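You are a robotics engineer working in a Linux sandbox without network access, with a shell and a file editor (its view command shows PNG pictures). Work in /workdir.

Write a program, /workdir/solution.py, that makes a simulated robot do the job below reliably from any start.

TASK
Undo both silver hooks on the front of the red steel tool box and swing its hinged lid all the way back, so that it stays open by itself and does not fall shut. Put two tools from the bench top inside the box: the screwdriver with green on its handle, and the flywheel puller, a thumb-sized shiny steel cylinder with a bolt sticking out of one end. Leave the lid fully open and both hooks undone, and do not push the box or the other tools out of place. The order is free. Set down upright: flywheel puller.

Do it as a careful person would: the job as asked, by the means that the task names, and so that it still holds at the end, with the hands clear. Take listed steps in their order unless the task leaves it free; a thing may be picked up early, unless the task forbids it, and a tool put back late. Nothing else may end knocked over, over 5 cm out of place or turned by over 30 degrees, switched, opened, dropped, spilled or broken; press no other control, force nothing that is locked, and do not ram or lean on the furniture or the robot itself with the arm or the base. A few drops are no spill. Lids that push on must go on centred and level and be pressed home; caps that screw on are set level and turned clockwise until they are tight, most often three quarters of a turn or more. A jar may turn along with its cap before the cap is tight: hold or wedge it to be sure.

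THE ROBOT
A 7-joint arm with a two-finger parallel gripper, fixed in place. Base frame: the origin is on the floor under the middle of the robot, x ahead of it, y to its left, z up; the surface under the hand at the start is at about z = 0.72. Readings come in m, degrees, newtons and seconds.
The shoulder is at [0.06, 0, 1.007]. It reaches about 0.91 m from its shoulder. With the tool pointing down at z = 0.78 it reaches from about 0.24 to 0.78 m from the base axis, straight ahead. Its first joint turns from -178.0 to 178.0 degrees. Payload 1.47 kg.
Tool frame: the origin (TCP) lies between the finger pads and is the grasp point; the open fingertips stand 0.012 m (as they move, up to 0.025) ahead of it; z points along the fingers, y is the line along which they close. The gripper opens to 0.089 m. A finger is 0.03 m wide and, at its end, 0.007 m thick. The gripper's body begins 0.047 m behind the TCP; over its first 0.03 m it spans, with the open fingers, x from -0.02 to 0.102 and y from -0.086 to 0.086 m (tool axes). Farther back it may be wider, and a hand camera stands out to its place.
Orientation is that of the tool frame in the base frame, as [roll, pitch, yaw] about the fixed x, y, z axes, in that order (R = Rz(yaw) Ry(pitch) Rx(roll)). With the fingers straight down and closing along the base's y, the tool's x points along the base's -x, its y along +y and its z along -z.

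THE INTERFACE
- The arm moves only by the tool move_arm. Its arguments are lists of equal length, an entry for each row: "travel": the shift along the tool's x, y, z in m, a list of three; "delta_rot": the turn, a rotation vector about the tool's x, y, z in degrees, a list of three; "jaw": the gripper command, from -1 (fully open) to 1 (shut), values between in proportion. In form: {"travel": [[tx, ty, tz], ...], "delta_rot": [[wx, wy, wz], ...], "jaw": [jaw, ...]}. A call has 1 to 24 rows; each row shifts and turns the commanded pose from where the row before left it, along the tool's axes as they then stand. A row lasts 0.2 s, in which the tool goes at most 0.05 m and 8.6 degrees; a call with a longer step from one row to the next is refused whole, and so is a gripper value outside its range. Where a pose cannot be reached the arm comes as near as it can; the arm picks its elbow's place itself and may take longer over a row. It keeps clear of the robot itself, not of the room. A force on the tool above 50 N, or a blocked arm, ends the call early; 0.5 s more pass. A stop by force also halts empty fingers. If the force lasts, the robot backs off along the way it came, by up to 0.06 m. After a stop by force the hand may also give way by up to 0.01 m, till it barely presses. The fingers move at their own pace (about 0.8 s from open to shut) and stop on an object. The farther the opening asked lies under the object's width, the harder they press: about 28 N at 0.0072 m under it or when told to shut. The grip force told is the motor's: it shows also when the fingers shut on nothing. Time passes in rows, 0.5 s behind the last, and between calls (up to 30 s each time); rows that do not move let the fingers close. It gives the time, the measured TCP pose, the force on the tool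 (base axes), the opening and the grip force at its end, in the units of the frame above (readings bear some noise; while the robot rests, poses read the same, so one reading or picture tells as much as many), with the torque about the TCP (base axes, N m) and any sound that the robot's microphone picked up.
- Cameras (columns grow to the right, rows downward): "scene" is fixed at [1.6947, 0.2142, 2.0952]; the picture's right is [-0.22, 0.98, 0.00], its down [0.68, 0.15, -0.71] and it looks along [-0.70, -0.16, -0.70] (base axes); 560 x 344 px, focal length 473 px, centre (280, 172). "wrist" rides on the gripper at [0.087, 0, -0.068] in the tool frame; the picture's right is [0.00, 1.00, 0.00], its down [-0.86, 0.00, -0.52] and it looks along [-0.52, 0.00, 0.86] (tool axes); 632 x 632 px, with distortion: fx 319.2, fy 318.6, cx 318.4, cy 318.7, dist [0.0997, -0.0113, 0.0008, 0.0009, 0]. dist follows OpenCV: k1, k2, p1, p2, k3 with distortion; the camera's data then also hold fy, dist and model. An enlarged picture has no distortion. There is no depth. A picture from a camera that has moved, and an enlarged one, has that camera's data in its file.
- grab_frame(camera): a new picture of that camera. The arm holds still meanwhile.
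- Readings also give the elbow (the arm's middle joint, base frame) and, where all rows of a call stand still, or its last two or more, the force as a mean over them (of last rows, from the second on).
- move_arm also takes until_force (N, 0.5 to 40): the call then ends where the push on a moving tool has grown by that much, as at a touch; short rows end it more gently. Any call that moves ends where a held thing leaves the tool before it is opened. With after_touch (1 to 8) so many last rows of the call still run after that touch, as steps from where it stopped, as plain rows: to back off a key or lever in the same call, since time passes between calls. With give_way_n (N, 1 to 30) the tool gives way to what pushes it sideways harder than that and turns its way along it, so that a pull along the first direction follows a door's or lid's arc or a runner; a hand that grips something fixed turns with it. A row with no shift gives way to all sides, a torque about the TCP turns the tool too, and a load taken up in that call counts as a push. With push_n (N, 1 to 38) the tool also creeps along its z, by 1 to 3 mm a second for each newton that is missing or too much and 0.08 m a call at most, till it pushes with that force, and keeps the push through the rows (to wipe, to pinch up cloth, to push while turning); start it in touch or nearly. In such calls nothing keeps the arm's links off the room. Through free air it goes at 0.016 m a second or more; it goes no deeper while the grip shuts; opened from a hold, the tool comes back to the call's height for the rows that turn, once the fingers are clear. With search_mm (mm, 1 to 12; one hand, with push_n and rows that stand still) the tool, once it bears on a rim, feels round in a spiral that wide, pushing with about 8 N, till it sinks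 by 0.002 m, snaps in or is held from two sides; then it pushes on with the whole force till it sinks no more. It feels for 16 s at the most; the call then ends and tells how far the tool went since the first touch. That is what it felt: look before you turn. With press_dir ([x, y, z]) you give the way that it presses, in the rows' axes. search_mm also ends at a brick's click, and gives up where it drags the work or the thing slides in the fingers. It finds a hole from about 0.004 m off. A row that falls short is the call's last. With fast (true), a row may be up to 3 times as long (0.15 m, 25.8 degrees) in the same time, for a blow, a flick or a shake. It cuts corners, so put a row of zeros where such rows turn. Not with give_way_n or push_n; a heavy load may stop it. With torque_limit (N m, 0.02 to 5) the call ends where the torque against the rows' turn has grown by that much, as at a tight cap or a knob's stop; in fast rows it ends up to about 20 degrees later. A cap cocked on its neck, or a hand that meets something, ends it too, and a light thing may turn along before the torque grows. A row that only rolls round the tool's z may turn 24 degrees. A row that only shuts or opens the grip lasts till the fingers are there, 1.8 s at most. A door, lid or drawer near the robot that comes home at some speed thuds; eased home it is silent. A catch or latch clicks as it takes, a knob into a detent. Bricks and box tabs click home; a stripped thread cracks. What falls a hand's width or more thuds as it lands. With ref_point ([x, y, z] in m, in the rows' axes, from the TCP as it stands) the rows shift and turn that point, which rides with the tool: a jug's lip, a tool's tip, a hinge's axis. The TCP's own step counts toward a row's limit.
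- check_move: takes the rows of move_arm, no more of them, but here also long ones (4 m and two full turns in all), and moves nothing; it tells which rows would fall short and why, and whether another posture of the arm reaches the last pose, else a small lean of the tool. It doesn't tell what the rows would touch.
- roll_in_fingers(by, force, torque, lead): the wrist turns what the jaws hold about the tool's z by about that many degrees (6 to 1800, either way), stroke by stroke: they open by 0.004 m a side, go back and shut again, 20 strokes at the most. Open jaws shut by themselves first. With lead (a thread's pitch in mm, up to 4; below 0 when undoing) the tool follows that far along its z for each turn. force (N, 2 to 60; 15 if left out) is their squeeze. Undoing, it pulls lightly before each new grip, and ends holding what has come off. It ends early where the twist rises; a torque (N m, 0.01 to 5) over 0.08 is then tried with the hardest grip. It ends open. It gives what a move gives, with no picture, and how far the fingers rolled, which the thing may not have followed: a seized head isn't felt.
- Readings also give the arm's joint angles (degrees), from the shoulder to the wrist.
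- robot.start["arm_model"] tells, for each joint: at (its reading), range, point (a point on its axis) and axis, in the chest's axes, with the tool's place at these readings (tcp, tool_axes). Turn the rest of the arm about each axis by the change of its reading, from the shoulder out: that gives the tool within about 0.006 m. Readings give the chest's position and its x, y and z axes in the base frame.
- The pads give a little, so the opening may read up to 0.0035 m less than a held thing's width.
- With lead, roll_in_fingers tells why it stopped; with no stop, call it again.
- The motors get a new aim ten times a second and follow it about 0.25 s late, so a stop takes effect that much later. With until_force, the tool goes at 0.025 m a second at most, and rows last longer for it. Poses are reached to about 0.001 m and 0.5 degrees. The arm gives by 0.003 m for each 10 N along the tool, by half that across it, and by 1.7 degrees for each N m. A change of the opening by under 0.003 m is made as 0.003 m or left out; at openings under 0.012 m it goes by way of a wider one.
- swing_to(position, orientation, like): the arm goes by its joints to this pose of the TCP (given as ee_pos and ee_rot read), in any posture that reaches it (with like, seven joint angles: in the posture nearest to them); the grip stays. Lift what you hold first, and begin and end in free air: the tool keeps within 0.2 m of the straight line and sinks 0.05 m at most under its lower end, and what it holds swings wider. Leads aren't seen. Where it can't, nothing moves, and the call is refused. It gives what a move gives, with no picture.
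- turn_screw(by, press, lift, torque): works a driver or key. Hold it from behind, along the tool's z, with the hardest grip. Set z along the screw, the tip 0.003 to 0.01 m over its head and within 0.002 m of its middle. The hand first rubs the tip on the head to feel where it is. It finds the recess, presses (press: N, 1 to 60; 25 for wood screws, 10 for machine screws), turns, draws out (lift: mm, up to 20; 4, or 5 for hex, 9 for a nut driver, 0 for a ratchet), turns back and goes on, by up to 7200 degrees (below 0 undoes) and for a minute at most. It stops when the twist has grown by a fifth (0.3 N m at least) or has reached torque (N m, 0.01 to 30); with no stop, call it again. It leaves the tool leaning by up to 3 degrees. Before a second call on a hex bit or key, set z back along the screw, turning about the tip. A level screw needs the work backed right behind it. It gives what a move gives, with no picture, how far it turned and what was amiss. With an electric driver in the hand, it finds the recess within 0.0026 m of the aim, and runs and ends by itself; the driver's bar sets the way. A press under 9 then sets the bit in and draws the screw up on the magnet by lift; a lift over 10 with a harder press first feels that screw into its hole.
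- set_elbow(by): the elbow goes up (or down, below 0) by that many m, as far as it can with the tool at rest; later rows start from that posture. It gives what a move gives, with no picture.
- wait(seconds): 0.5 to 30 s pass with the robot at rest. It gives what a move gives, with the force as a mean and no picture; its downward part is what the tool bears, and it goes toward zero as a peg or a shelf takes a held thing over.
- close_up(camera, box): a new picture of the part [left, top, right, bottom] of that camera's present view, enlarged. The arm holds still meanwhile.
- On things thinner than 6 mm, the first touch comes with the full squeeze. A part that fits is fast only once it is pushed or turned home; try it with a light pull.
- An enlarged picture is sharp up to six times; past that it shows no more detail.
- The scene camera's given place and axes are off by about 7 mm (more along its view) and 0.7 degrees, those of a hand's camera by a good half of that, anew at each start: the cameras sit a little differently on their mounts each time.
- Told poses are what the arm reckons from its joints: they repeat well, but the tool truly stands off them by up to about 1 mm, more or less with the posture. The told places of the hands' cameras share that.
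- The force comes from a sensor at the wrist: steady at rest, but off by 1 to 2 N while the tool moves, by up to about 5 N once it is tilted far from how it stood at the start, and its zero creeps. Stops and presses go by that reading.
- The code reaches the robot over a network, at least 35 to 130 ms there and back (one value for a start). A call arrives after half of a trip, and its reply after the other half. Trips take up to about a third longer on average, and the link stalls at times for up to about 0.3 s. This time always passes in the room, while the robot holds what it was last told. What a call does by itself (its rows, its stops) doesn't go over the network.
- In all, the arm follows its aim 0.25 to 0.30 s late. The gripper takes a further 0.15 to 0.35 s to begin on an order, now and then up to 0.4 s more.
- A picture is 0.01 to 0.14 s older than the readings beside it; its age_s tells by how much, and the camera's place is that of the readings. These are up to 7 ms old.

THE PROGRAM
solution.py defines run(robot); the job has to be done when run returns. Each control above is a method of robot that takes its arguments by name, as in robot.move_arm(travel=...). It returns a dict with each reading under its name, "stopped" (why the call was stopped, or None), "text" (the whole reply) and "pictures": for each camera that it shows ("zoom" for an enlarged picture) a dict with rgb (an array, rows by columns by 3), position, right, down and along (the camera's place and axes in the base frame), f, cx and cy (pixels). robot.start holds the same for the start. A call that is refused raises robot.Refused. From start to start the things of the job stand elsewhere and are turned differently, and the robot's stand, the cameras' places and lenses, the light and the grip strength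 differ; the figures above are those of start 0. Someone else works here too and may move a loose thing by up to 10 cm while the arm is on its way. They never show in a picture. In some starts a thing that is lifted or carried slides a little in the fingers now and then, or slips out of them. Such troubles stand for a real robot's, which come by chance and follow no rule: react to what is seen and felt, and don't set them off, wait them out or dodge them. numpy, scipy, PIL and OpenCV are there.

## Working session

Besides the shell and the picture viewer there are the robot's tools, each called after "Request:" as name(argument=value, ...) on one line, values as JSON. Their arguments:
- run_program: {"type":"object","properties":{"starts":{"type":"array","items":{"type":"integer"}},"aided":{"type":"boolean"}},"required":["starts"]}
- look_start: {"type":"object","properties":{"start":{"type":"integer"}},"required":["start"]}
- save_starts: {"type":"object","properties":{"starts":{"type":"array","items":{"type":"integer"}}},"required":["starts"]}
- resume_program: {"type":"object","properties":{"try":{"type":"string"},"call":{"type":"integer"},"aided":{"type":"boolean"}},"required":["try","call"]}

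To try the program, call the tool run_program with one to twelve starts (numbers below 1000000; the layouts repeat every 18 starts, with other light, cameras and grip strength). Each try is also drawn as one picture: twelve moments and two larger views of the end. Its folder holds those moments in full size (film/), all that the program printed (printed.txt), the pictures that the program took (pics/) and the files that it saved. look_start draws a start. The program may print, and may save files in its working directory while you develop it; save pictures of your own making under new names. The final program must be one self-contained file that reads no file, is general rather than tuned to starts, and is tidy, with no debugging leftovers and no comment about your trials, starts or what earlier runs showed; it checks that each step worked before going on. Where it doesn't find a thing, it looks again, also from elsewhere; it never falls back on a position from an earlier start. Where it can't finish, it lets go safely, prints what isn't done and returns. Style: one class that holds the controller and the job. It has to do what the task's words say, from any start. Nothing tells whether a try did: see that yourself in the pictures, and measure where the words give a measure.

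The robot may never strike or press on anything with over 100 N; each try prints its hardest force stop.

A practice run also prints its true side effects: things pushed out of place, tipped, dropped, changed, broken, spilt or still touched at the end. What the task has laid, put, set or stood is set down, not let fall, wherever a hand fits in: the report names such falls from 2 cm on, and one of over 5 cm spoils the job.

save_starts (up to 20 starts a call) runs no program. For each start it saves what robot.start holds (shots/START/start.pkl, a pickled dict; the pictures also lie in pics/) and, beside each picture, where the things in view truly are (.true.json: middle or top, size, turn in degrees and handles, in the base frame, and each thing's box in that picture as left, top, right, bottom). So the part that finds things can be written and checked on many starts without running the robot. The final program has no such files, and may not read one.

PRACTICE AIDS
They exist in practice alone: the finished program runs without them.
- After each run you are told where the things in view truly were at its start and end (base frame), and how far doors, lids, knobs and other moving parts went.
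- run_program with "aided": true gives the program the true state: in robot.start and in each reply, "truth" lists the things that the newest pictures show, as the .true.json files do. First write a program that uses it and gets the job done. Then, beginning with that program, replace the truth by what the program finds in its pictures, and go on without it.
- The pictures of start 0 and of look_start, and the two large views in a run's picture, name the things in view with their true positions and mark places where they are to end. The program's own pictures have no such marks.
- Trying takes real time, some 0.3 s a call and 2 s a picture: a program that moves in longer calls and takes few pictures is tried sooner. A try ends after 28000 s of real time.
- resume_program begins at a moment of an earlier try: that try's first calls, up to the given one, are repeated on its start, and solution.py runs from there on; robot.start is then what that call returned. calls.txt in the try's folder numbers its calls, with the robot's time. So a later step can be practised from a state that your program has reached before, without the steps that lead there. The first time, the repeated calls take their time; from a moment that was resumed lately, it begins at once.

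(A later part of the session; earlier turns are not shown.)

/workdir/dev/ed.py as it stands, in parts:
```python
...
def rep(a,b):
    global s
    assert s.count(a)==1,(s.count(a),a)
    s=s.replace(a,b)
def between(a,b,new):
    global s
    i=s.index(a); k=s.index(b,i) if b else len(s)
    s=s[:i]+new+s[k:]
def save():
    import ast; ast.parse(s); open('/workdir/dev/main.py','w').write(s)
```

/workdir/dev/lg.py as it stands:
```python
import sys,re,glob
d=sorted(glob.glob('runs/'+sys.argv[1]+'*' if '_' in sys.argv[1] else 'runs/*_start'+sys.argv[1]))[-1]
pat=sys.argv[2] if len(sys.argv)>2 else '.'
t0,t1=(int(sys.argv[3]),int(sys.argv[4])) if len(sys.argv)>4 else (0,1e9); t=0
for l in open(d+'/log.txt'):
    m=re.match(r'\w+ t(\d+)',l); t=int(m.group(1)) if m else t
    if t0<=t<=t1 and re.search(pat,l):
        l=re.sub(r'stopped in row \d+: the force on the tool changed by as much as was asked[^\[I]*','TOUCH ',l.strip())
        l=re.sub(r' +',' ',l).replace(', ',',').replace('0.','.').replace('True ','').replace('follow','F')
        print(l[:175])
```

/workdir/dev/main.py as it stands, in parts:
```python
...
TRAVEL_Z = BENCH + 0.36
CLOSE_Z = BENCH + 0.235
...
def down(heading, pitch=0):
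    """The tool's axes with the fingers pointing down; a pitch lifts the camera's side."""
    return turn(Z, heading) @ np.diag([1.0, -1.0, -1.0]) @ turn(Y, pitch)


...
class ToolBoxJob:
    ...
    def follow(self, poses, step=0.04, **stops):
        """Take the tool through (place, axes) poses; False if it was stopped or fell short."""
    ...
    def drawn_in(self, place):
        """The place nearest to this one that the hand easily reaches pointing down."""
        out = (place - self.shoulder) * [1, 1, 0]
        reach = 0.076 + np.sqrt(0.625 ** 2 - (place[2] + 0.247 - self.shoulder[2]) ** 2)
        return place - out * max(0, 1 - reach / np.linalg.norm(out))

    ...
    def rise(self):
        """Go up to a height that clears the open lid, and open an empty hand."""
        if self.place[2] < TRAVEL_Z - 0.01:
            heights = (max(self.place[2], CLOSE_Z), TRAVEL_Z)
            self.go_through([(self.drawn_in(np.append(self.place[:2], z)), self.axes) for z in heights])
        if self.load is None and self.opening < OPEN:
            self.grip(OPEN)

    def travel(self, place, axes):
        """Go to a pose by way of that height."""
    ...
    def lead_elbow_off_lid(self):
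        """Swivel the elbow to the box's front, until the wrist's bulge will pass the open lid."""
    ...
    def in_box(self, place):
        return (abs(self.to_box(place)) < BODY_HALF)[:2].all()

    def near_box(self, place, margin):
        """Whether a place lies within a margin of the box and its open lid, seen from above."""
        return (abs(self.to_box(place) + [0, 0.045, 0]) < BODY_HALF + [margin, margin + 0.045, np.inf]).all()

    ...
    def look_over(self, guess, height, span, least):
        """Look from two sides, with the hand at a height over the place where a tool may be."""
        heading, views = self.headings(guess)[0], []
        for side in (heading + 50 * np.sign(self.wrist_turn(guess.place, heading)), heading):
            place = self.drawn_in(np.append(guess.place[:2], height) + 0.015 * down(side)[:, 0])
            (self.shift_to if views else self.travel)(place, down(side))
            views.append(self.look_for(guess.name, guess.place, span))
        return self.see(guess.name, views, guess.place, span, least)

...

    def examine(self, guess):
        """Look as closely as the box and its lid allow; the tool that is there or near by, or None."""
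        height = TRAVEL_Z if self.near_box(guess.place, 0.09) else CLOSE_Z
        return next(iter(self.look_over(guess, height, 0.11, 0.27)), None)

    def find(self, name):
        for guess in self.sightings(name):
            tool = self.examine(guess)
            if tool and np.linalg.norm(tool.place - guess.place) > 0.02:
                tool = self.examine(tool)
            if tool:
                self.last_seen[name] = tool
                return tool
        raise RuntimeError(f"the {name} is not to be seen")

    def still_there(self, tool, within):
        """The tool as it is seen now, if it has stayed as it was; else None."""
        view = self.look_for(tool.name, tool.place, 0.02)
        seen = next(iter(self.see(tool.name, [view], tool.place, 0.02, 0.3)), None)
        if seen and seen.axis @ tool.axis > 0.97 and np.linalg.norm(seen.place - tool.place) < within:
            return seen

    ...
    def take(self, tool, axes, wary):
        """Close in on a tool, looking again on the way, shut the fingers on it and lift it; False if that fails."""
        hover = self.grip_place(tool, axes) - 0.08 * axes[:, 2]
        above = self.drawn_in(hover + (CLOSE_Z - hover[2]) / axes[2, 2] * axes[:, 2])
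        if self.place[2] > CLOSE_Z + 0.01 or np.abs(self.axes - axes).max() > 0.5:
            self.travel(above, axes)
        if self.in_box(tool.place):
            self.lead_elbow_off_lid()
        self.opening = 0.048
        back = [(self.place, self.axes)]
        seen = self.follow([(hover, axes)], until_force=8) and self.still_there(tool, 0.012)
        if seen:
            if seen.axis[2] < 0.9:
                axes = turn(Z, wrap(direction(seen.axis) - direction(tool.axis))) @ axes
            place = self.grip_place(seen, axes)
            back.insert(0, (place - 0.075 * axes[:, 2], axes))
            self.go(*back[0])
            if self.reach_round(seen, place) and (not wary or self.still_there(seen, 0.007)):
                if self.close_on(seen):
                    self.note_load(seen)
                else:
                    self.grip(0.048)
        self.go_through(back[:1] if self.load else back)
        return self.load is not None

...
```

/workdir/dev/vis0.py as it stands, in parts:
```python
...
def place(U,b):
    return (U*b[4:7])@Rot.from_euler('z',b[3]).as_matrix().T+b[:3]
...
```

View /tmp/m.png

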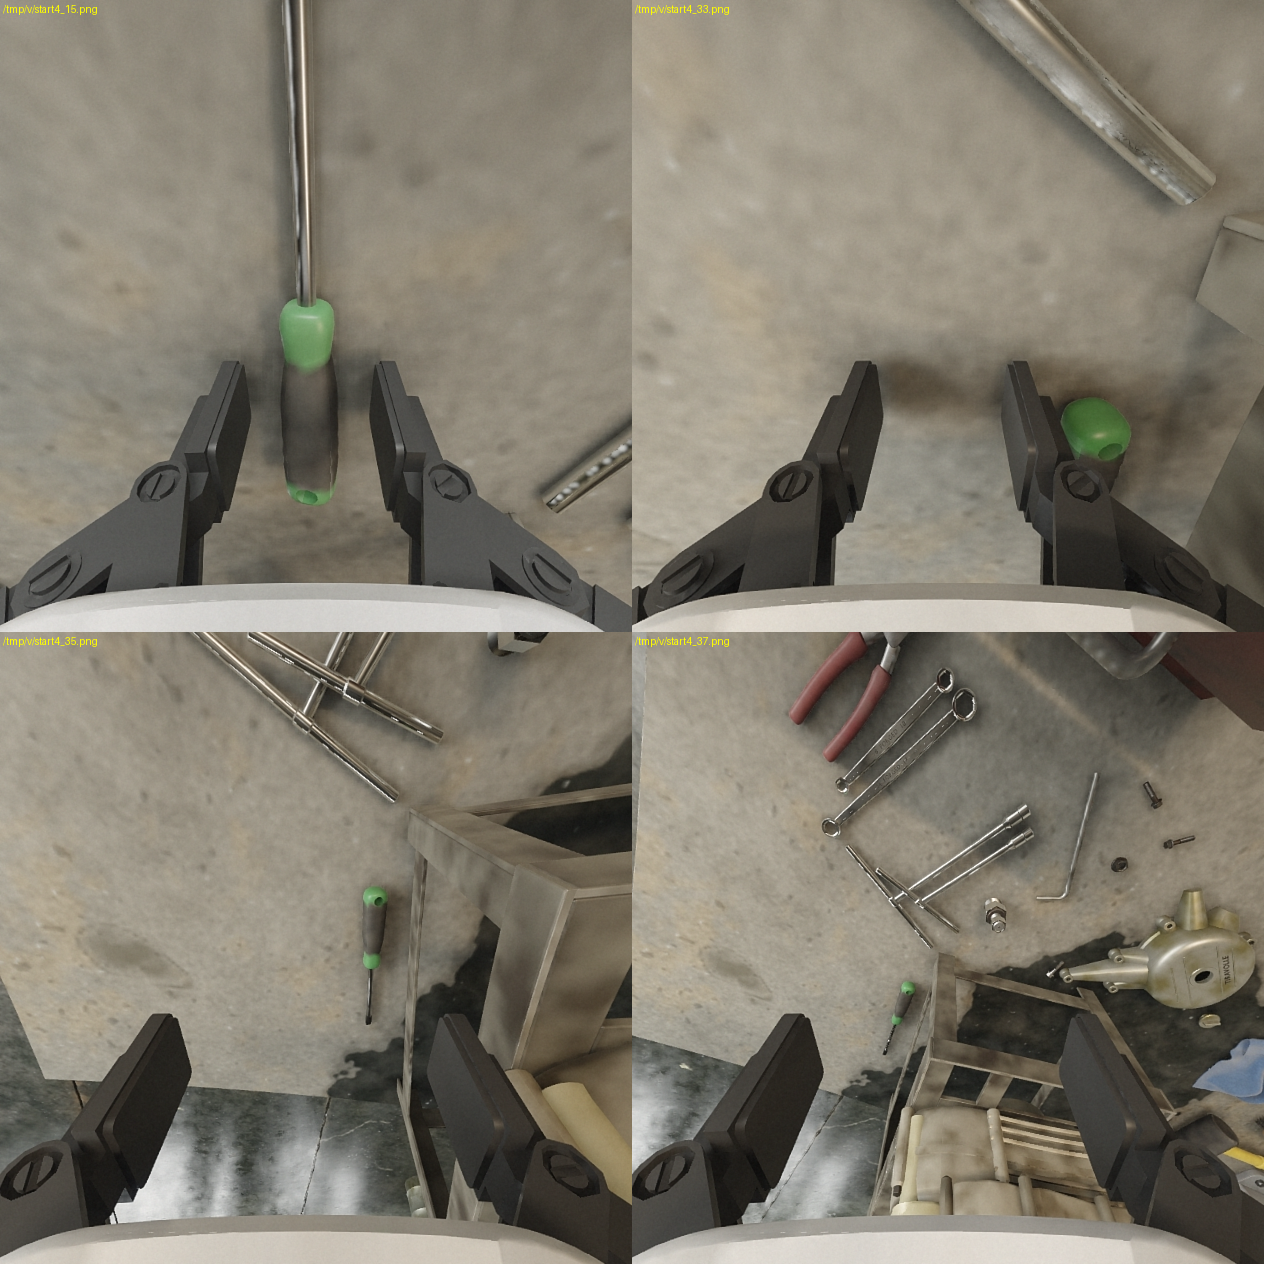

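```bash
cd /workdir && cp dev/main.py dev/main_v3.py && cat > /tmp/e.py <<'EOF'
exec(open('/workdir/dev/ed.py').read())
rep('''        """Go up to a height that clears the open lid, and open an empty hand."""
        if self.place[2] < TRAVEL_Z - 0.01:
            heights = (max(self.place[2], CLOSE_Z), TRAVEL_Z)
''','''        """Go up to a height that clears the open lid, higher with a load, and open an empty hand."""
        if self.place[2] < TRAVEL_Z - 0.01:
            heights = (max(self.place[2], CLOSE_Z), TRAVEL_Z + 0.06 * (self.load is not None))
''')
rep('''            (self.shift_to if views else self.travel)(place, down(side))
''','''            (self.creep if views else self.travel)(place, down(side))
''')
between('''    def examine(self, guess):''','''    def find(self, name):''','''    def examine(self, guess):
        """Look again, for the small puller from lower down if there is room; the tool that is there or near by, or None."""
        if guess.name == "puller" and not self.near_box(guess.place, 0.09):
            with suppress(RuntimeError):
                return next(iter(self.look_over(guess, CLOSE_Z, 0.11, 0.27)), None)
        return next(iter(self.look_over(guess, TRAVEL_Z, 0.11, 0.27)), None)

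''')
rep('''        above = self.drawn_in(hover + (CLOSE_Z - hover[2]) / axes[2, 2] * axes[:, 2])
        if self.place[2] > CLOSE_Z + 0.01 or np.abs(self.axes - axes).max() > 0.5:
            self.travel(above, axes)
        if self.in_box(tool.place):
            self.lead_elbow_off_lid()
        self.opening = 0.048
        back = [(self.place, self.axes)]
        seen = self.follow([(hover, axes)], until_force=8) and self.still_there(tool, 0.012)
''','''        top, above = (self.drawn_in(hover + (z - hover[2]) / axes[2, 2] * axes[:, 2]) for z in (TRAVEL_Z, CLOSE_Z))
        if self.place[2] > CLOSE_Z + 0.01 or np.abs(self.axes - axes).max() > 0.5:
            self.travel(top, axes)
        self.opening = 0.048
        back = [(self.place, self.axes)]
        free = self.follow([(above, axes)], until_force=8)
        if free and self.in_box(tool.place):
            self.lead_elbow_off_lid()
        seen = free and self.follow([(hover, axes)], until_force=8) and self.still_there(tool, 0.012)
''')
save()
EOF
python3 /tmp/e.py && grep -n "def examine" -A 9 dev/main.py && cat dev/ed.py && (cat dev/main.py dev/dbg.py dev/e8.py; echo "WHAT,ROUNDS='screwdriver',4") > solution.py
```

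```text
682:    def examine(self, guess):
683-        """Look again, for the small puller from lower down if there is room; the tool that is there or near by, or None."""
684-        if guess.name == "puller" and not self.near_box(guess.place, 0.09):
685-            with suppress(RuntimeError):
686-                return next(iter(self.look_over(guess, CLOSE_Z, 0.11, 0.27)), None)
687-        return next(iter(self.look_over(guess, TRAVEL_Z, 0.11, 0.27)), None)
688-
689-    def find(self, name):
690-        for guess in self.sightings(name):
691-            tool = self.examine(guess)
s=open('/workdir/dev/main.py').read()
def rep(a,b):
    global s
    assert s.count(a)==1,(s.count(a),a)
    s=s.replace(a,b)
def between(a,b,new):
    global s
    i=s.index(a); k=s.index(b,i) if b else len(s)
    s=s[:i]+new+s[k:]
def save():
    import ast; ast.parse(s); open('/workdir/dev/main.py','w').write(s)
```

Request:
resume_program(try="017_start4", call=1, aided=true)

```text
start 4: the program crashed; ended at 2 s after 0 calls; force stops 0; side effects: tool box lid was not taken as far as it goes; picture: runs/018_start4/film.png
truly, at the start (base frame, m): left tool box hook middle [0.667, 0.3, 0.833], turned to 0.0 degrees (shut 0.0, open 90.0); right tool box hook middle [0.433, 0.3, 0.833], turned to 0.0 degrees (shut 0.0, open 90.0); tool box lid middle [0.55, 0.212, 0.856], turned to -0.0 degrees (shut 0.0, open 100.0); flywheel puller middle [0.675, -0.155, 0.74], turned 180.0 degrees; flat screwdriver middle [0.507, -0.361, 0.731], turned 175.0 degrees
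truly, at the end (base frame, m): left tool box hook middle [0.667, 0.3, 0.833], turned to 0.0 degrees (shut 0.0, open 90.0); right tool box hook middle [0.433, 0.3, 0.833], turned to 0.0 degrees (shut 0.0, open 90.0); tool box lid middle [0.55, 0.212, 0.856], turned to -0.0 degrees (shut 0.0, open 100.0); flywheel puller middle [0.675, -0.155, 0.74], turned 180.0 degrees; flat screwdriver middle [0.507, -0.361, 0.731], turned 175.0 degrees; steel tool box middle [0.55, 0.21, 0.775], turned 180.0 degrees
truly, parts that move: left tool box hook turns from 0 (shut) to 90 (open) degrees: 0 at the start, 0 to 0 on the way, 0 at the end; right tool box hook turns from 0 (shut) to 90 (open) degrees: 0 at the start, 0 to 0 on the way, 0 at the end; tool box lid turns from 0 (shut) to 100 (open) degrees: -0 at the start, -0 to -0 on the way, -0 at the end
Traceback (most recent call last):
  File "solution.py", line 985, in run
    j=ToolBoxJob(robot); rng=np.random.default_rng(int(abs(robot.start['pictures']['wrist']['rgb'].sum()))%100000)
  File "solution.py", line 131, in __init__
    self.lens = robot.start["pictures"]["wrist"]
                ~~~~~~~~~~~~~~~~~~~~~~~^^^^^^^^^
KeyError: 'wrist'
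```

Request:
run_program(starts=[4,22], aided=true)

```text
start 4: the program ran to its end; ended at 396 s after 203 calls; force stops 0; side effects: screwdriver is still touched; picture: runs/019_start4/film.png
truly, at the start (base frame, m): left tool box hook middle [0.667, 0.3, 0.833], turned to 0.0 degrees (shut 0.0, open 90.0); right tool box hook middle [0.433, 0.3, 0.833], turned to 0.0 degrees (shut 0.0, open 90.0); tool box lid middle [0.55, 0.212, 0.856], turned to -0.0 degrees (shut 0.0, open 100.0); flywheel puller middle [0.675, -0.155, 0.74], turned 180.0 degrees; flat screwdriver middle [0.507, -0.361, 0.731], turned 175.0 degrees
truly, at the end (base frame, m): left tool box hook middle [0.699, 0.3, 0.788], turned to 90.0 degrees (shut 0.0, open 90.0); right tool box hook middle [0.401, 0.3, 0.788], turned to 90.0 degrees (shut 0.0, open 90.0); tool box lid middle [0.55, 0.086, 0.909], turned to 100.0 degrees (shut 0.0, open 100.0); flywheel puller middle [0.675, -0.155, 0.74], turned 180.0 degrees; steel tool box top [0.55, 0.21, 0.722], turned 180.0 degrees; flat screwdriver middle [0.511, -0.337, 0.805], turned -179.0 degrees; long t-spanner middle [0.592, -0.125, 0.727], turned 155.0 degrees; short t-spanner middle [0.614, -0.132, 0.73], turned 153.0 degrees; puller bolt middle [0.675, -0.155, 0.779], turned to 0.0 degrees (shut 0.0, open 1440.0); puller spindle middle [0.675, -0.155, 0.756], slid to 0.0 (shut 0.0, open 0.006); engine stand middle [0.822, -0.422, 0.825], turned -166.0 degrees; chain sprocket middle [0.767, -0.41, 1.05], turned 180.0 degrees; oil plug bolt middle [0.809, -0.306, 1.036], turned 180.0 degrees; bent holding rod middle [0.706, -0.039, 0.723], turned 118.0 degrees; motorcycle engine middle [0.856, -0.428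, 0.975], turned 180.0 degrees; breather hose tip middle [0.766, -0.516, 1.065], turned to -0.0 degrees (shut -70.0, open 70.0)
truly, parts that move: left tool box hook turns from 0 (shut) to 90 (open) degrees: 0 at the start, 0 to 90 on the way, 90 at the end; right tool box hook turns from 0 (shut) to 90 (open) degrees: 0 at the start, 0 to 90 on the way, 90 at the end; tool box lid turns from 0 (shut) to 100 (open) degrees: -0 at the start, -0 to 100 on the way, 100 at the end; puller bolt turns from 0 (shut) to 1440 (open) degrees: 0 at the start, 0 to 0 on the way, 0 at the end; puller spindle slides from 0 (shut) to 6 (open) mm: 0 at the start, 0 to 0 on the way, 0 at the end; breather hose tip turns from -70 (shut) to 70 (open) degrees: -0 at the start, -0 to -0 on the way, -0 at the end; stator lead arch turns from -70 (shut) to 70 (open) degrees: -0.5 at the start, -0.5 to -0.5 on the way, -0.5 at the end; stator lead drop turns from -70 (shut) to 70 (open) degrees: -0 at the start, -0 to -0 on the way, -0 at the end
 picked after 43 s, 6 views, 0 misses t=125
scatter screwdriver [ 0.001 -0.549  0.   ] 
 picked after 40 s, 6 views, 0 misses t=194
scatter screwdriver [ 0.009 -0.568  0.   ] 
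 picked after 42 s, 6 views, 0 misses t=259
scatter screwdriver [ 0.023 -0.55   0.   ] 
 picked after 39 s, 6 views, 0 misses t=322
scatter screwdriver [ 0.004 -0.546  0.   ] 
 picked after 47 s, 6 views, 0 misses t=396

start 22: the program ran to its end; ended at 430 s after 225 calls; force stops 0; side effects: screwdriver is still touched; picture: runs/019_start22/film.png
truly, at the start (base frame, m): left tool box hook middle [0.667, 0.3, 0.833], turned to 0.0 degrees (shut 0.0, open 90.0); right tool box hook middle [0.433, 0.3, 0.833], turned to 0.0 degrees (shut 0.0, open 90.0); tool box lid middle [0.55, 0.212, 0.856], turned to -0.0 degrees (shut 0.0, open 100.0); flywheel puller middle [0.675, -0.155, 0.74], turned 180.0 degrees; flat screwdriver middle [0.507, -0.361, 0.731], turned 175.0 degrees; steel tool box middle [0.55, 0.21, 0.775], turned 180.0 degrees
truly, at the end (base frame, m): left tool box hook middle [0.699, 0.3, 0.788], turned to 90.0 degrees (shut 0.0, open 90.0); right tool box hook middle [0.401, 0.3, 0.788], turned to 89.6 degrees (shut 0.0, open 90.0); tool box lid middle [0.55, 0.086, 0.909], turned to 100.0 degrees (shut 0.0, open 100.0); flat screwdriver middle [0.556, -0.373, 0.806], turned -104.0 degrees; long t-spanner middle [0.592, -0.125, 0.727], turned 155.0 degrees; engine stand middle [0.822, -0.422, 0.825], turned -166.0 degrees; gearbox shaft middle [0.767, -0.41, 1.048], turned to -0.0 degrees (shut 0.0, open 360.0); chain sprocket middle [0.767, -0.41, 1.05], turned 180.0 degrees; oil plug bolt middle [0.809, -0.306, 1.036], turned 180.0 degrees; motorcycle engine middle [0.856, -0.428, 0.975], turned 180.0 degrees; bent holding rod middle [0.706, -0.039, 0.723], turned 118.0 degrees; breather hose tip middle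 [0.766, -0.516, 1.065], turned to -0.0 degrees (shut -70.0, open 70.0); flywheel nut middle [0.785, -0.025, 0.725], turned -160.0 degrees; flywheel middle [0.906, -0.334, 1.071], turned 180.0 degrees; cover bolt middle [0.754, 0.05, 0.724], turned -116.0 degrees; magneto cover middle [0.943, -0.111, 0.746], turned 166.0 degrees
truly, parts that move: left tool box hook turns from 0 (shut) to 90 (open) degrees: 0 at the start, 0 to 90 on the way, 90 at the end; right tool box hook turns from 0 (shut) to 90 (open) degrees: 0 at the start, 0 to 90 on the way, 89.6 at the end; tool box lid turns from 0 (shut) to 100 (open) degrees: -0 at the start, -0 to 100 on the way, 100 at the end; puller bolt turns from 0 (shut) to 1440 (open) degrees: 0 at the start, 0 to 0 on the way, 0 at the end; puller spindle slides from 0 (shut) to 6 (open) mm: 0 at the start, 0 to 0 on the way, 0 at the end; gearbox shaft turns from 0 (shut) to 360 (open) degrees: -0 at the start, -0 to -0 on the way, -0 at the end; breather hose tip turns from -70 (shut) to 70 (open) degrees: -0 at the start, -0 to -0 on the way, -0 at the end
 picked after 41 s, 6 views, 0 misses t=123
scatter screwdriver [ 0.005 -0.62   0.   ] 
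 picked after 82 s, 12 views, 1 misses t=226
scatter screwdriver [-0.002 -0.494  0.   ] 
 picked after 46 s, 6 views, 0 misses t=294
scatter screwdriver [ 0.015 -0.542  0.   ] 
 picked after 41 s, 6 views, 0 misses t=357
 FAILED t=369 stopped in row 4: the force on the tool changed by as much as was asked; the commanded pose now lies on the row's line, as far along as the tool got
 picked after 30 s, 4 views, 0 misses t=430
```

```bash
cd /workdir && python3 dev/lg.py 019_start22 '.' 150 226 | cut -c1-220 | grep -v '^swing' | head -50; cat dev/main.py dev/dbg.py > solution.py
```

```text
VIEW 16 ('flyw',[.675,-.155,.74],18.0,0) ('flat',[.516,-.411,.731],-179.0,0)
F t157 p[ .503 -.356 1.08 ] h120 q[-49,20,14,73,-5,87,-157] f[.0,-.2,.1] w.089 [creep<examine<find<pick]
VIEW 17 ('flyw',[.675,-.155,.74],18.0,0) ('flat',[.516,-.411,.731],-179.0,0)
see_screwdriver [ .5567 -.4094 .731 ] ax[-1. .01 . ] s.93; [examine<find<pick]
VIEW 18 ('flyw',[.675,-.155,.74],18.0,0) ('flat',[.516,-.411,.731],-179.0,0)
F t167 p[ .527 -.398 1.08 ] h179 q[-35,32,-10,54,5,94,138] f[-.1,.0,.4] w.089 [creep<examine<find<pick]
VIEW 19 ('flyw',[.675,-.155,.74],18.0,0) ('flat',[.516,-.411,.731],-179.0,0)
see_screwdriver [ .5571 -.4108 .731 ] ax[-1. -. .] s.96; [examine<find<pick]
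F t175 p[ .557 -.411 .954] h-180 q[-33,37,-10,67,6,76,137] f[-.1,-.3,.3] w.048 [take<pick<_run_module_as_main]
F t180 p[ .557 -.411 .829] h-180 q[-32,43,-10,79,8,59,136] f[-.1,-.2,.7] w.048 [take<pick<_run_module_as_main]
VIEW 20 ('flyw',[.675,-.155,.74],18.0,0) ('flat',[.516,-.411,.731],-179.0,0)
see_screwdriver [ .5565 -.4105 .731 ] ax[-1. -. .] s.98; [still_there<take<pick]
F t182 p[ .556 -.411 .823] h-180 q[-32,43,-10,80,8,58,136] f[.1,-.4,.6] w.048 [go<take<pick]
F t186 p[ .556 -.411 .749] h-180 q[-32,50,-10,81,10,50,135] f[-.2,-.1,.5] w.048 [feel<reach_round<take<pick]
VIEW 21 ('flyw',[.675,-.155,.74],18.0,0) ('flat',[.494,-.357,.731],178.0,22)
see_screwdriver [still_there<take<pick]
F t190 p[ .534 -.39 1.079] h180 q[-32,33,-13,54,7,94,137] f[-.3,-.3,.3] w.048 [take<pick]
grip t193 .089 p[ .534 -.389 1.08 ] h180 q[-32,33,-13,54,7,94,137] f[-.1,-.2,.5] w.089 [rise<travel<examine<find<pick]
VIEW 22 ('flyw',[.675,-.155,.74],18.0,0) ('flat',[.494,-.357,.731],178.0,22)
F t198 p[ .526 -.397 1.08 ] h-180 q[-34,32,-10,55,6,94,137] f[-.3,-.1,.7] w.089 [creep<examine<find<pick]
VIEW 23 ('flyw',[.675,-.155,.74],18.0,0) ('flat',[.494,-.357,.731],178.0,22)
see_screwdriver [ .5346 -.3596 .731 ] ax[-1. .03 . ] s.91; [examine<find<pick]
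VIEW 24 ('flyw',[.675,-.155,.74],18.0,0) ('flat',[.494,-.357,.731],178.0,22)
F t204 p[ .519 -.359 1.08 ] h179 q[-30,23,-12,68,5,89,141] f[-.4,-.2,.9] w.089 [creep<examine<find<pick]
VIEW 25 ('flyw',[.675,-.155,.74],18.0,0) ('flat',[.494,-.357,.731],178.0,22)
see_screwdriver [ .5351 -.3588 .731 ] ax[-1. .03 . ] s.92; [examine<find<pick]
F t211 p[ .534 -.359 .954] h178 q[-28,25,-12,86,6,69,142] f[-.1,-.2,.6] w.048 [take<pick<_run_module_as_main]
F t217 p[ .535 -.358 .828] h178 q[-27,33,-12,96,8,52,140] f[-.1,-.2,1.0] w.048 [take<pick<_run_module_as_main]
VIEW 26 ('flyw',[.675,-.155,.74],18.0,0) ('flat',[.494,-.357,.731],178.0,22)
see_screwdriver [ .5342 -.3591 .731 ] ax[-1. .03 . ] s.97; [still_there<take<pick]
F t219 p[ .534 -.359 .824] h178 q[-27,34,-12,96,8,52,140] f[-.1,-.4,.7] w.048 [go<take<pick]
F t222 p[ .534 -.359 .748] h178 q[-29,41,-9,97,9,43,139] f[.0,.1,.7] w.048 INHAND [4. 1. 17.] yaw 178.0 tilt 22 [feel<reach_round<take<pick]
VIEW 27 ('flyw',[.675,-.155,.74],18.0,0) ('flat',[.494,-.357,.731],178.0,22)
see_screwdriver [ .5338 -.3587 .731 ] ax[-1. .03 . ] s.96; [still_there<take<pick]
grip t225 .023 p[ .534 -.359 .749] h178 q[-29,41,-9,97,9,43,139] f[-.1,-.3,1.1] w.023 INHAND [4. . 18.] yaw 178.0 tilt 22 [close_on<take<pick]
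F t226 p[ .535 -.359 .824] h178 q[-28,33,-11,96,8,52,140] f[-.1,-.4,.3] w.023 INHAND [41. 1. 18.] yaw 178.0 tilt 22 [take<pick]
```

Request:
run_program(starts=[2010,2011,2012,2013,2014,2015,2016,2017])

```text
start 2010: the program ran to its end; ended at 283 s after 154 calls; force stops 0; side effects: none; picture: runs/020_start2010/film.png
truly, at the start (base frame, m): left tool box hook middle [0.717, 0.2, 0.833], turned to 0.0 degrees (shut 0.0, open 90.0); right tool box hook middle [0.483, 0.2, 0.833], turned to 0.0 degrees (shut 0.0, open 90.0); tool box lid middle [0.6, 0.112, 0.856], turned to -0.0 degrees (shut 0.0, open 100.0); flywheel puller middle [0.725, -0.255, 0.74], turned 180.0 degrees; flat screwdriver middle [0.385, -0.437, 0.731], turned -94.0 degrees
truly, at the end (base frame, m): left tool box hook middle [0.747, 0.201, 0.788], turned to 90.0 degrees (shut 0.0, open 90.0); right tool box hook middle [0.45, 0.2, 0.788], turned to 90.0 degrees (shut 0.0, open 90.0); tool box lid middle [0.599, -0.014, 0.909], turned to 100.0 degrees (shut 0.0, open 100.0); flywheel puller middle [0.481, 0.107, 0.743], turned 0.0 degrees; steel tool box top [0.599, 0.11, 0.722], turned -180.0 degrees; flat screwdriver middle [0.614, 0.109, 0.734], turned -179.0 degrees; puller bolt middle [0.481, 0.107, 0.782], turned to 0.0 degrees (shut 0.0, open 1440.0); puller spindle middle [0.481, 0.107, 0.759], slid to 0.0 (shut 0.0, open 0.006); steel tool box middle [0.599, 0.11, 0.775], turned -180.0 degrees; pliers middle [0.482, -0.117, 0.728], turned 70.0 degrees; small ring spanner middle [0.517, -0.149, 0.724], turned 67.0 degrees; long ring spanner middle [0.532, -0.177, 0.724], turned 66.0 degrees
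truly, parts that move: left tool box hook turns from 0 (shut) to 90 (open) degrees: 0 at the start, 0 to 90 on the way, 90 at the end; right tool box hook turns from 0 (shut) to 90 (open) degrees: 0 at the start, 0 to 90 on the way, 90 at the end; tool box lid turns from 0 (shut) to 100 (open) degrees: -0 at the start, -0 to 100 on the way, 100 at the end; puller bolt turns from 0 (shut) to 1440 (open) degrees: 0 at the start, 0 to 0 on the way, 0 at the end; puller spindle slides from 0 (shut) to 6 (open) mm: 0 at the start, 0 to 0 on the way, 0 at the end; gearbox shaft turns from 0 (shut) to 360 (open) degrees: -0 at the start, -0 to -0 on the way, -0 at the end; breather hose tip turns from -70 (shut) to 70 (open) degrees: -0 at the start, -0 to -0 on the way, -0 at the end; breather hose root turns from -70 (shut) to 70 (open) degrees: 0 at the start, 0 to 0 on the way, 0 at the end
Done.

start 2011: the program ran to its end; ended at 310 s after 173 calls; force stops 0; side effects: none; picture: runs/020_start2011/film.png
truly, at the start (base frame, m): left tool box hook middle [0.667, 0.25, 0.833], turned to 0.0 degrees (shut 0.0, open 90.0); right tool box hook middle [0.433, 0.25, 0.833], turned to 0.0 degrees (shut 0.0, open 90.0); tool box lid middle [0.55, 0.162, 0.856], turned to -0.0 degrees (shut 0.0, open 100.0); flywheel puller middle [0.675, -0.205, 0.74], turned 180.0 degrees; flat screwdriver middle [0.479, -0.355, 0.731], turned 176.0 degrees; steel tool box middle [0.55, 0.16, 0.775], turned 180.0 degrees; pliers middle [0.432, -0.067, 0.728], turned 70.0 degrees; small ring spanner middle [0.467, -0.099, 0.724], turned 67.0 degrees
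truly, at the end (base frame, m): left tool box hook middle [0.699, 0.25, 0.788], turned to 90.0 degrees (shut 0.0, open 90.0); right tool box hook middle [0.401, 0.25, 0.788], turned to 90.0 degrees (shut 0.0, open 90.0); tool box lid middle [0.55, 0.036, 0.909], turned to 100.0 degrees (shut 0.0, open 100.0); flywheel puller middle [0.441, 0.161, 0.743], turned 0.0 degrees; steel tool box top [0.55, 0.16, 0.722], turned 180.0 degrees; flat screwdriver middle [0.62, 0.157, 0.731], turned -3.0 degrees; puller bolt middle [0.441, 0.161, 0.782], turned to 0.0 degrees (shut 0.0, open 1440.0); puller spindle middle [0.441, 0.161, 0.759], slid to 0.0 (shut 0.0, open 0.006); steel tool box middle [0.55, 0.16, 0.775], turned 180.0 degrees
truly, parts that move: left tool box hook turns from 0 (shut) to 90 (open) degrees: 0 at the start, 0 to 90 on the way, 90 at the end; right tool box hook turns from 0 (shut) to 90 (open) degrees: 0 at the start, 0 to 90 on the way, 90 at the end; tool box lid turns from 0 (shut) to 100 (open) degrees: -0 at the start, -0 to 100 on the way, 100 at the end; puller bolt turns from 0 (shut) to 1440 (open) degrees: 0 at the start, 0 to 0 on the way, 0 at the end; puller spindle slides from 0 (shut) to 6 (open) mm: 0 at the start, 0 to 0 on the way, 0 at the end; gearbox shaft turns from 0 (shut) to 360 (open) degrees: -0 at the start, -0 to -0 on the way, -0 at the end; breather hose tip turns from -70 (shut) to 70 (open) degrees: -0 at the start, -0 to -0 on the way, -0 at the end
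Done.

start 2012: the program ran to its end; ended at 295 s after 161 calls; force stops 0; side effects: none; picture: runs/020_start2012/film.png
truly, at the start (base frame, m): left tool box hook middle [0.667, 0.201, 0.833], turned to 0.0 degrees (shut 0.0, open 90.0); right tool box hook middle [0.433, 0.201, 0.833], turned to 0.0 degrees (shut 0.0, open 90.0); tool box lid middle [0.55, 0.112, 0.856], turned to -0.0 degrees (shut 0.0, open 100.0); flywheel puller middle [0.675, -0.255, 0.74], turned 180.0 degrees; flat screwdriver middle [0.312, -0.427, 0.731], turned 85.0 degrees; pliers middle [0.432, -0.117, 0.728], turned 70.0 degrees; small ring spanner middle [0.468, -0.149, 0.724], turned 67.0 degrees; long ring spanner middle [0.482, -0.177, 0.724], turned 66.0 degrees; puller bolt middle [0.675, -0.255, 0.779], turned to 0.0 degrees (shut 0.0, open 1440.0); long t-spanner middle [0.592, -0.225, 0.727], turned 155.0 degrees; short t-spanner middle [0.614, -0.232, 0.73], turned 153.0 degrees; puller spindle middle [0.675, -0.255, 0.756], slid to 0.0 (shut 0.0, open 0.006); oil plug bolt middle [0.809, -0.406, 1.036], turned 180.0 degrees; steel tool box middle [0.55, 0.11, 0.775], turned -180.0 degrees; bent holding rod middle [0.706, -0.139, 0.723], turned 118.0 degrees
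truly, at the end (base frame, m): left tool box hook middle [0.698, 0.201, 0.788], turned to 90.0 degrees (shut 0.0, open 90.0); right tool box hook middle [0.401, 0.2, 0.788], turned to 89.9 degrees (shut 0.0, open 90.0); tool box lid middle [0.55, -0.014, 0.909], turned to 100.0 degrees (shut 0.0, open 100.0); flywheel puller middle [0.436, 0.111, 0.743], turned 0.0 degrees; steel tool box top [0.55, 0.11, 0.722], turned -180.0 degrees; flat screwdriver middle [0.616, 0.111, 0.734], turned 0.0 degrees; puller bolt middle [0.436, 0.111, 0.782], turned to 0.0 degrees (shut 0.0, open 1440.0); puller spindle middle [0.436, 0.111, 0.759], slid to 0.0 (shut 0.0, open 0.006); steel tool box middle [0.55, 0.11, 0.775], turned -180.0 degrees
truly, parts that move: left tool box hook turns from 0 (shut) to 90 (open) degrees: 0 at the start, 0 to 90 on the way, 90 at the end; right tool box hook turns from 0 (shut) to 90 (open) degrees: 0 at the start, 0 to 90 on the way, 89.9 at the end; tool box lid turns from 0 (shut) to 100 (open) degrees: -0 at the start, -0 to 100 on the way, 100 at the end; puller bolt turns from 0 (shut) to 1440 (open) degrees: 0 at the start, 0 to 0 on the way, 0 at the end; puller spindle slides from 0 (shut) to 6 (open) mm: 0 at the start, 0 to 0 on the way, 0 at the end; breather hose tip turns from -70 (shut) to 70 (open) degrees: -0 at the start, -0 to -0 on the way, -0 at the end
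Done.

start 2013: the program ran to its end; ended at 328 s after 178 calls; force stops 0; side effects: none; picture: runs/020_start2013/film.png
truly, at the start (base frame, m): left tool box hook middle [0.667, 0.25, 0.833], turned to 0.0 degrees (shut 0.0, open 90.0); right tool box hook middle [0.433, 0.25, 0.833], turned to 0.0 degrees (shut 0.0, open 90.0); tool box lid middle [0.55, 0.162, 0.856], turned to -0.0 degrees (shut 0.0, open 100.0); flywheel puller middle [0.675, -0.205, 0.74], turned 180.0 degrees; flat screwdriver middle [0.304, -0.494, 0.731], turned -49.0 degrees
truly, at the end (base frame, m): left tool box hook middle [0.698, 0.25, 0.788], turned to 90.0 degrees (shut 0.0, open 90.0); right tool box hook middle [0.401, 0.25, 0.788], turned to 89.7 degrees (shut 0.0, open 90.0); tool box lid middle [0.549, 0.036, 0.909], turned to 100.0 degrees (shut 0.0, open 100.0); flywheel puller middle [0.436, 0.164, 0.743], turned -1.0 degrees; steel tool box top [0.549, 0.16, 0.722], turned 180.0 degrees; flat screwdriver middle [0.567, 0.164, 0.734], turned 178.0 degrees; puller bolt middle [0.436, 0.164, 0.782], turned to 0.0 degrees (shut 0.0, open 1440.0); puller spindle middle [0.436, 0.164, 0.759], slid to 0.0 (shut 0.0, open 0.006); steel tool box middle [0.549, 0.16, 0.775], turned 180.0 degrees
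truly, parts that move: left tool box hook turns from 0 (shut) to 90 (open) degrees: 0 at the start, 0 to 90 on the way, 90 at the end; right tool box hook turns from 0 (shut) to 90 (open) degrees: 0 at the start, 0 to 89.7 on the way, 89.7 at the end; tool box lid turns from 0 (shut) to 100 (open) degrees: -0 at the start, -0 to 100 on the way, 100 at the end; puller bolt turns from 0 (shut) to 1440 (open) degrees: 0 at the start, 0 to 0 on the way, 0 at the end; puller spindle slides from 0 (shut) to 6 (open) mm: 0 at the start, 0 to 0 on the way, 0 at the end; breather hose tip turns from -70 (shut) to 70 (open) degrees: -0 at the start, -0 to -0 on the way, -0 at the end; stator lead root turns from -70 (shut) to 70 (open) degrees: 0 at the start, 0 to 0 on the way, 0 at the end
Done.

start 2014: the program ran to its end; ended at 289 s after 160 calls; force stops 0; side effects: none; picture: runs/020_start2014/film.png
truly, at the start (base frame, m): left tool box hook middle [0.667, 0.201, 0.833], turned to 0.0 degrees (shut 0.0, open 90.0); right tool box hook middle [0.433, 0.201, 0.833], turned to 0.0 degrees (shut 0.0, open 90.0); tool box lid middle [0.55, 0.112, 0.856], turned to -0.0 degrees (shut 0.0, open 100.0); flywheel puller middle [0.675, -0.255, 0.74], turned 180.0 degrees; flat screwdriver middle [0.324, -0.366, 0.731], turned -44.0 degrees; pliers middle [0.432, -0.117, 0.728], turned 70.0 degrees; long ring spanner middle [0.482, -0.177, 0.724], turned 66.0 degrees; small ring spanner middle [0.468, -0.149, 0.724], turned 67.0 degrees; puller bolt middle [0.675, -0.255, 0.779], turned to 0.0 degrees (shut 0.0, open 1440.0); oil plug bolt middle [0.809, -0.406, 1.036], turned 180.0 degrees; long t-spanner middle [0.592, -0.225, 0.727],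 turned 155.0 degrees; short t-spanner middle [0.614, -0.232, 0.73], turned 153.0 degrees; puller spindle middle [0.675, -0.255, 0.756], slid to 0.0 (shut 0.0, open 0.006)
truly, at the end (base frame, m): left tool box hook middle [0.699, 0.2, 0.788], turned to 90.0 degrees (shut 0.0, open 90.0); right tool box hook middle [0.401, 0.2, 0.788], turned to 90.0 degrees (shut 0.0, open 90.0); tool box lid middle [0.55, -0.014, 0.909], turned to 100.0 degrees (shut 0.0, open 100.0); flywheel puller middle [0.437, 0.11, 0.743], turned 0.0 degrees; steel tool box top [0.55, 0.11, 0.722], turned 180.0 degrees; flat screwdriver middle [0.613, 0.11, 0.734], turned 0.0 degrees; puller bolt middle [0.437, 0.11, 0.782], turned to 0.0 degrees (shut 0.0, open 1440.0); puller spindle middle [0.437, 0.11, 0.759], slid to 0.0 (shut 0.0, open 0.006); steel tool box middle [0.55, 0.11, 0.775], turned 180.0 degrees; pliers middle [0.432, -0.117, 0.728], turned 70.0 degrees; small ring spanner middle [0.468, -0.149, 0.724], turned 67.0 degrees; long ring spanner middle [0.482, -0.177, 0.724], turned 66.0 degrees
truly, parts that move: left tool box hook turns from 0 (shut) to 90 (open) degrees: 0 at the start, 0 to 90 on the way, 90 at the end; right tool box hook turns from 0 (shut) to 90 (open) degrees: 0 at the start, 0 to 90 on the way, 90 at the end; tool box lid turns from 0 (shut) to 100 (open) degrees: -0 at the start, -0 to 100 on the way, 100 at the end; puller bolt turns from 0 (shut) to 1440 (open) degrees: 0 at the start, 0 to 0 on the way, 0 at the end; puller spindle slides from 0 (shut) to 6 (open) mm: 0 at the start, 0 to 0 on the way, 0 at the end
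Done.

start 2015: the program ran to its end; ended at 263 s after 150 calls; force stops 0; side effects: none; picture: runs/020_start2015/film.png
truly, at the start (base frame, m): left tool box hook middle [0.667, 0.3, 0.833], turned to 0.0 degrees (shut 0.0, open 90.0); right tool box hook middle [0.433, 0.3, 0.833], turned to 0.0 degrees (shut 0.0, open 90.0); tool box lid middle [0.55, 0.212, 0.856], turned to -0.0 degrees (shut 0.0, open 100.0); flywheel puller middle [0.675, -0.155, 0.74], turned 180.0 degrees; flat screwdriver middle [0.509, -0.447, 0.731], turned -36.0 degrees; oil plug bolt middle [0.809, -0.306, 1.036], turned 180.0 degrees; chain sprocket middle [0.767, -0.41, 1.05], turned 180.0 degrees; puller bolt middle [0.675, -0.155, 0.779], turned to 0.0 degrees (shut 0.0, open 1440.0); long ring spanner middle [0.482, -0.077, 0.724], turned 66.0 degrees; long t-spanner middle [0.592, -0.125, 0.727], turned 155.0 degrees; short t-spanner middle [0.614, -0.132, 0.73], turned 153.0 degrees
truly, at the end (base frame, m): left tool box hook middle [0.699, 0.3, 0.788], turned to 90.0 degrees (shut 0.0, open 90.0); right tool box hook middle [0.401, 0.3, 0.788], turned to 90.0 degrees (shut 0.0, open 90.0); tool box lid middle [0.55, 0.086, 0.909], turned to 100.0 degrees (shut 0.0, open 100.0); flywheel puller middle [0.441, 0.212, 0.743], turned 60.0 degrees; steel tool box top [0.55, 0.21, 0.722], turned -180.0 degrees; flat screwdriver middle [0.618, 0.21, 0.734], turned -1.0 degrees; puller bolt middle [0.441, 0.212, 0.782], turned to 0.0 degrees (shut 0.0, open 1440.0); puller spindle middle [0.441, 0.212, 0.759], slid to 0.0 (shut 0.0, open 0.006); steel tool box middle [0.55, 0.21, 0.775], turned -180.0 degrees
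truly, parts that move: left tool box hook turns from 0 (shut) to 90 (open) degrees: 0 at the start, 0 to 90 on the way, 90 at the end; right tool box hook turns from 0 (shut) to 90 (open) degrees: 0 at the start, 0 to 90 on the way, 90 at the end; tool box lid turns from 0 (shut) to 100 (open) degrees: -0 at the start, -0 to 100 on the way, 100 at the end; puller bolt turns from 0 (shut) to 1440 (open) degrees: 0 at the start, 0 to 0 on the way, 0 at the end; puller spindle slides from 0 (shut) to 6 (open) mm: 0 at the start, 0 to 0 on the way, 0 at the end; breather hose tip turns from -70 (shut) to 70 (open) degrees: -0 at the start, -0 to -0 on the way, -0 at the end
Done.

start 2016: the program ran to its end; ended at 266 s after 150 calls; force stops 0; side effects: none; picture: runs/020_start2016/film.png
truly, at the start (base frame, m): left tool box hook middle [0.667, 0.301, 0.833], turned to 0.0 degrees (shut 0.0, open 90.0); right tool box hook middle [0.433, 0.301, 0.833], turned to 0.0 degrees (shut 0.0, open 90.0); tool box lid middle [0.55, 0.212, 0.856], turned to -0.0 degrees (shut 0.0, open 100.0); flywheel puller middle [0.675, -0.155, 0.74], turned 180.0 degrees; flat screwdriver middle [0.357, -0.503, 0.731], turned -168.0 degrees; long ring spanner middle [0.482, -0.077, 0.724], turned 66.0 degrees; pliers middle [0.432, -0.017, 0.728], turned 70.0 degrees; small ring spanner middle [0.468, -0.049, 0.724], turned 67.0 degrees; oil plug bolt middle [0.809, -0.306, 1.036], turned 180.0 degrees; chain sprocket middle [0.767, -0.41, 1.05], turned 180.0 degrees; long t-spanner middle [0.592, -0.125, 0.727], turned 155.0 degrees; puller bolt middle [0.675, -0.155, 0.779], turned to 0.0 degrees (shut 0.0, open 1440.0)
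truly, at the end (base frame, m): left tool box hook middle [0.697, 0.301, 0.788], turned to 90.0 degrees (shut 0.0, open 90.0); right tool box hook middle [0.399, 0.3, 0.788], turned to 90.0 degrees (shut 0.0, open 90.0); tool box lid middle [0.549, 0.086, 0.909], turned to 100.0 degrees (shut 0.0, open 100.0); flywheel puller middle [0.44, 0.213, 0.743], turned 60.0 degrees; steel tool box top [0.548, 0.21, 0.722], turned -180.0 degrees; flat screwdriver middle [0.618, 0.212, 0.734], turned 1.0 degrees; puller bolt middle [0.44, 0.213, 0.782], turned to 0.0 degrees (shut 0.0, open 1440.0); puller spindle middle [0.44, 0.213, 0.759], slid to 0.0 (shut 0.0, open 0.006); steel tool box middle [0.548, 0.21, 0.775], turned -180.0 degrees; pliers middle [0.432, -0.017, 0.728], turned 70.0 degrees; small ring spanner middle [0.468, -0.049, 0.724], turned 67.0 degrees; long ring spanner middle [0.482, -0.077, 0.724], turned 66.0 degrees
truly, parts that move: left tool box hook turns from 0 (shut) to 90 (open) degrees: 0 at the start, 0 to 90 on the way, 90 at the end; right tool box hook turns from 0 (shut) to 90 (open) degrees: 0 at the start, 0 to 90 on the way, 90 at the end; tool box lid turns from 0 (shut) to 100 (open) degrees: -0 at the start, -0 to 100 on the way, 100 at the end; puller bolt turns from 0 (shut) to 1440 (open) degrees: 0 at the start, 0 to 0 on the way, 0 at the end; puller spindle slides from 0 (shut) to 6 (open) mm: 0 at the start, 0 to 0 on the way, 0 at the end
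Done.

start 2017: the program ran to its end; ended at 313 s after 184 calls; force stops 0; side effects: none; picture: runs/020_start2017/film.png
truly, at the start (base frame, m): left tool box hook middle [0.667, 0.25, 0.833], turned to 0.0 degrees (shut 0.0, open 90.0); right tool box hook middle [0.433, 0.25, 0.833], turned to 0.0 degrees (shut 0.0, open 90.0); tool box lid middle [0.55, 0.162, 0.856], turned to -0.0 degrees (shut 0.0, open 100.0); flywheel puller middle [0.675, -0.205, 0.74], turned 180.0 degrees; flat screwdriver middle [0.425, -0.533, 0.731], turned -140.0 degrees; pliers middle [0.432, -0.067, 0.728], turned 70.0 degrees; small ring spanner middle [0.467, -0.099, 0.724], turned 67.0 degrees; long ring spanner middle [0.482, -0.127, 0.724], turned 66.0 degrees; steel tool box middle [0.55, 0.16, 0.775], turned 180.0 degrees; long t-spanner middle [0.592, -0.175, 0.727], turned 155.0 degrees; short t-spanner middle [0.614, -0.182, 0.73], turned 153.0 degrees
truly, at the end (base frame, m): left tool box hook middle [0.698, 0.25, 0.788], turned to 90.0 degrees (shut 0.0, open 90.0); right tool box hook middle [0.401, 0.25, 0.788], turned to 89.9 degrees (shut 0.0, open 90.0); tool box lid middle [0.55, 0.036, 0.909], turned to 100.0 degrees (shut 0.0, open 100.0); flywheel puller middle [0.436, 0.159, 0.743], turned 0.0 degrees; steel tool box top [0.55, 0.16, 0.722], turned -180.0 degrees; flat screwdriver middle [0.568, 0.161, 0.734], turned 179.0 degrees; puller bolt middle [0.436, 0.159, 0.782], turned to 0.0 degrees (shut 0.0, open 1440.0); puller spindle middle [0.436, 0.159, 0.759], slid to 0.0 (shut 0.0, open 0.006); steel tool box middle [0.55, 0.16, 0.775], turned -180.0 degrees; pliers middle [0.432, -0.067, 0.728], turned 70.0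 degrees; small ring spanner middle [0.467, -0.099, 0.724], turned 67.0 degrees; long ring spanner middle [0.482, -0.127, 0.724], turned 66.0 degrees
truly, parts that move: left tool box hook turns from 0 (shut) to 90 (open) degrees: 0 at the start, 0 to 90 on the way, 90 at the end; right tool box hook turns from 0 (shut) to 90 (open) degrees: 0 at the start, 0 to 89.9 on the way, 89.9 at the end; tool box lid turns from 0 (shut) to 100 (open) degrees: -0 at the start, -0 to 100 on the way, 100 at the end; puller bolt turns from 0 (shut) to 1440 (open) degrees: 0 at the start, 0 to 0 on the way, 0 at the end; puller spindle slides from 0 (shut) to 6 (open) mm: 0 at the start, 0 to 0 on the way, 0 at the end; gearbox shaft turns from 0 (shut) to 360 (open) degrees: -0 at the start, -0 to -0 on the way, -0 at the end
Done.
```

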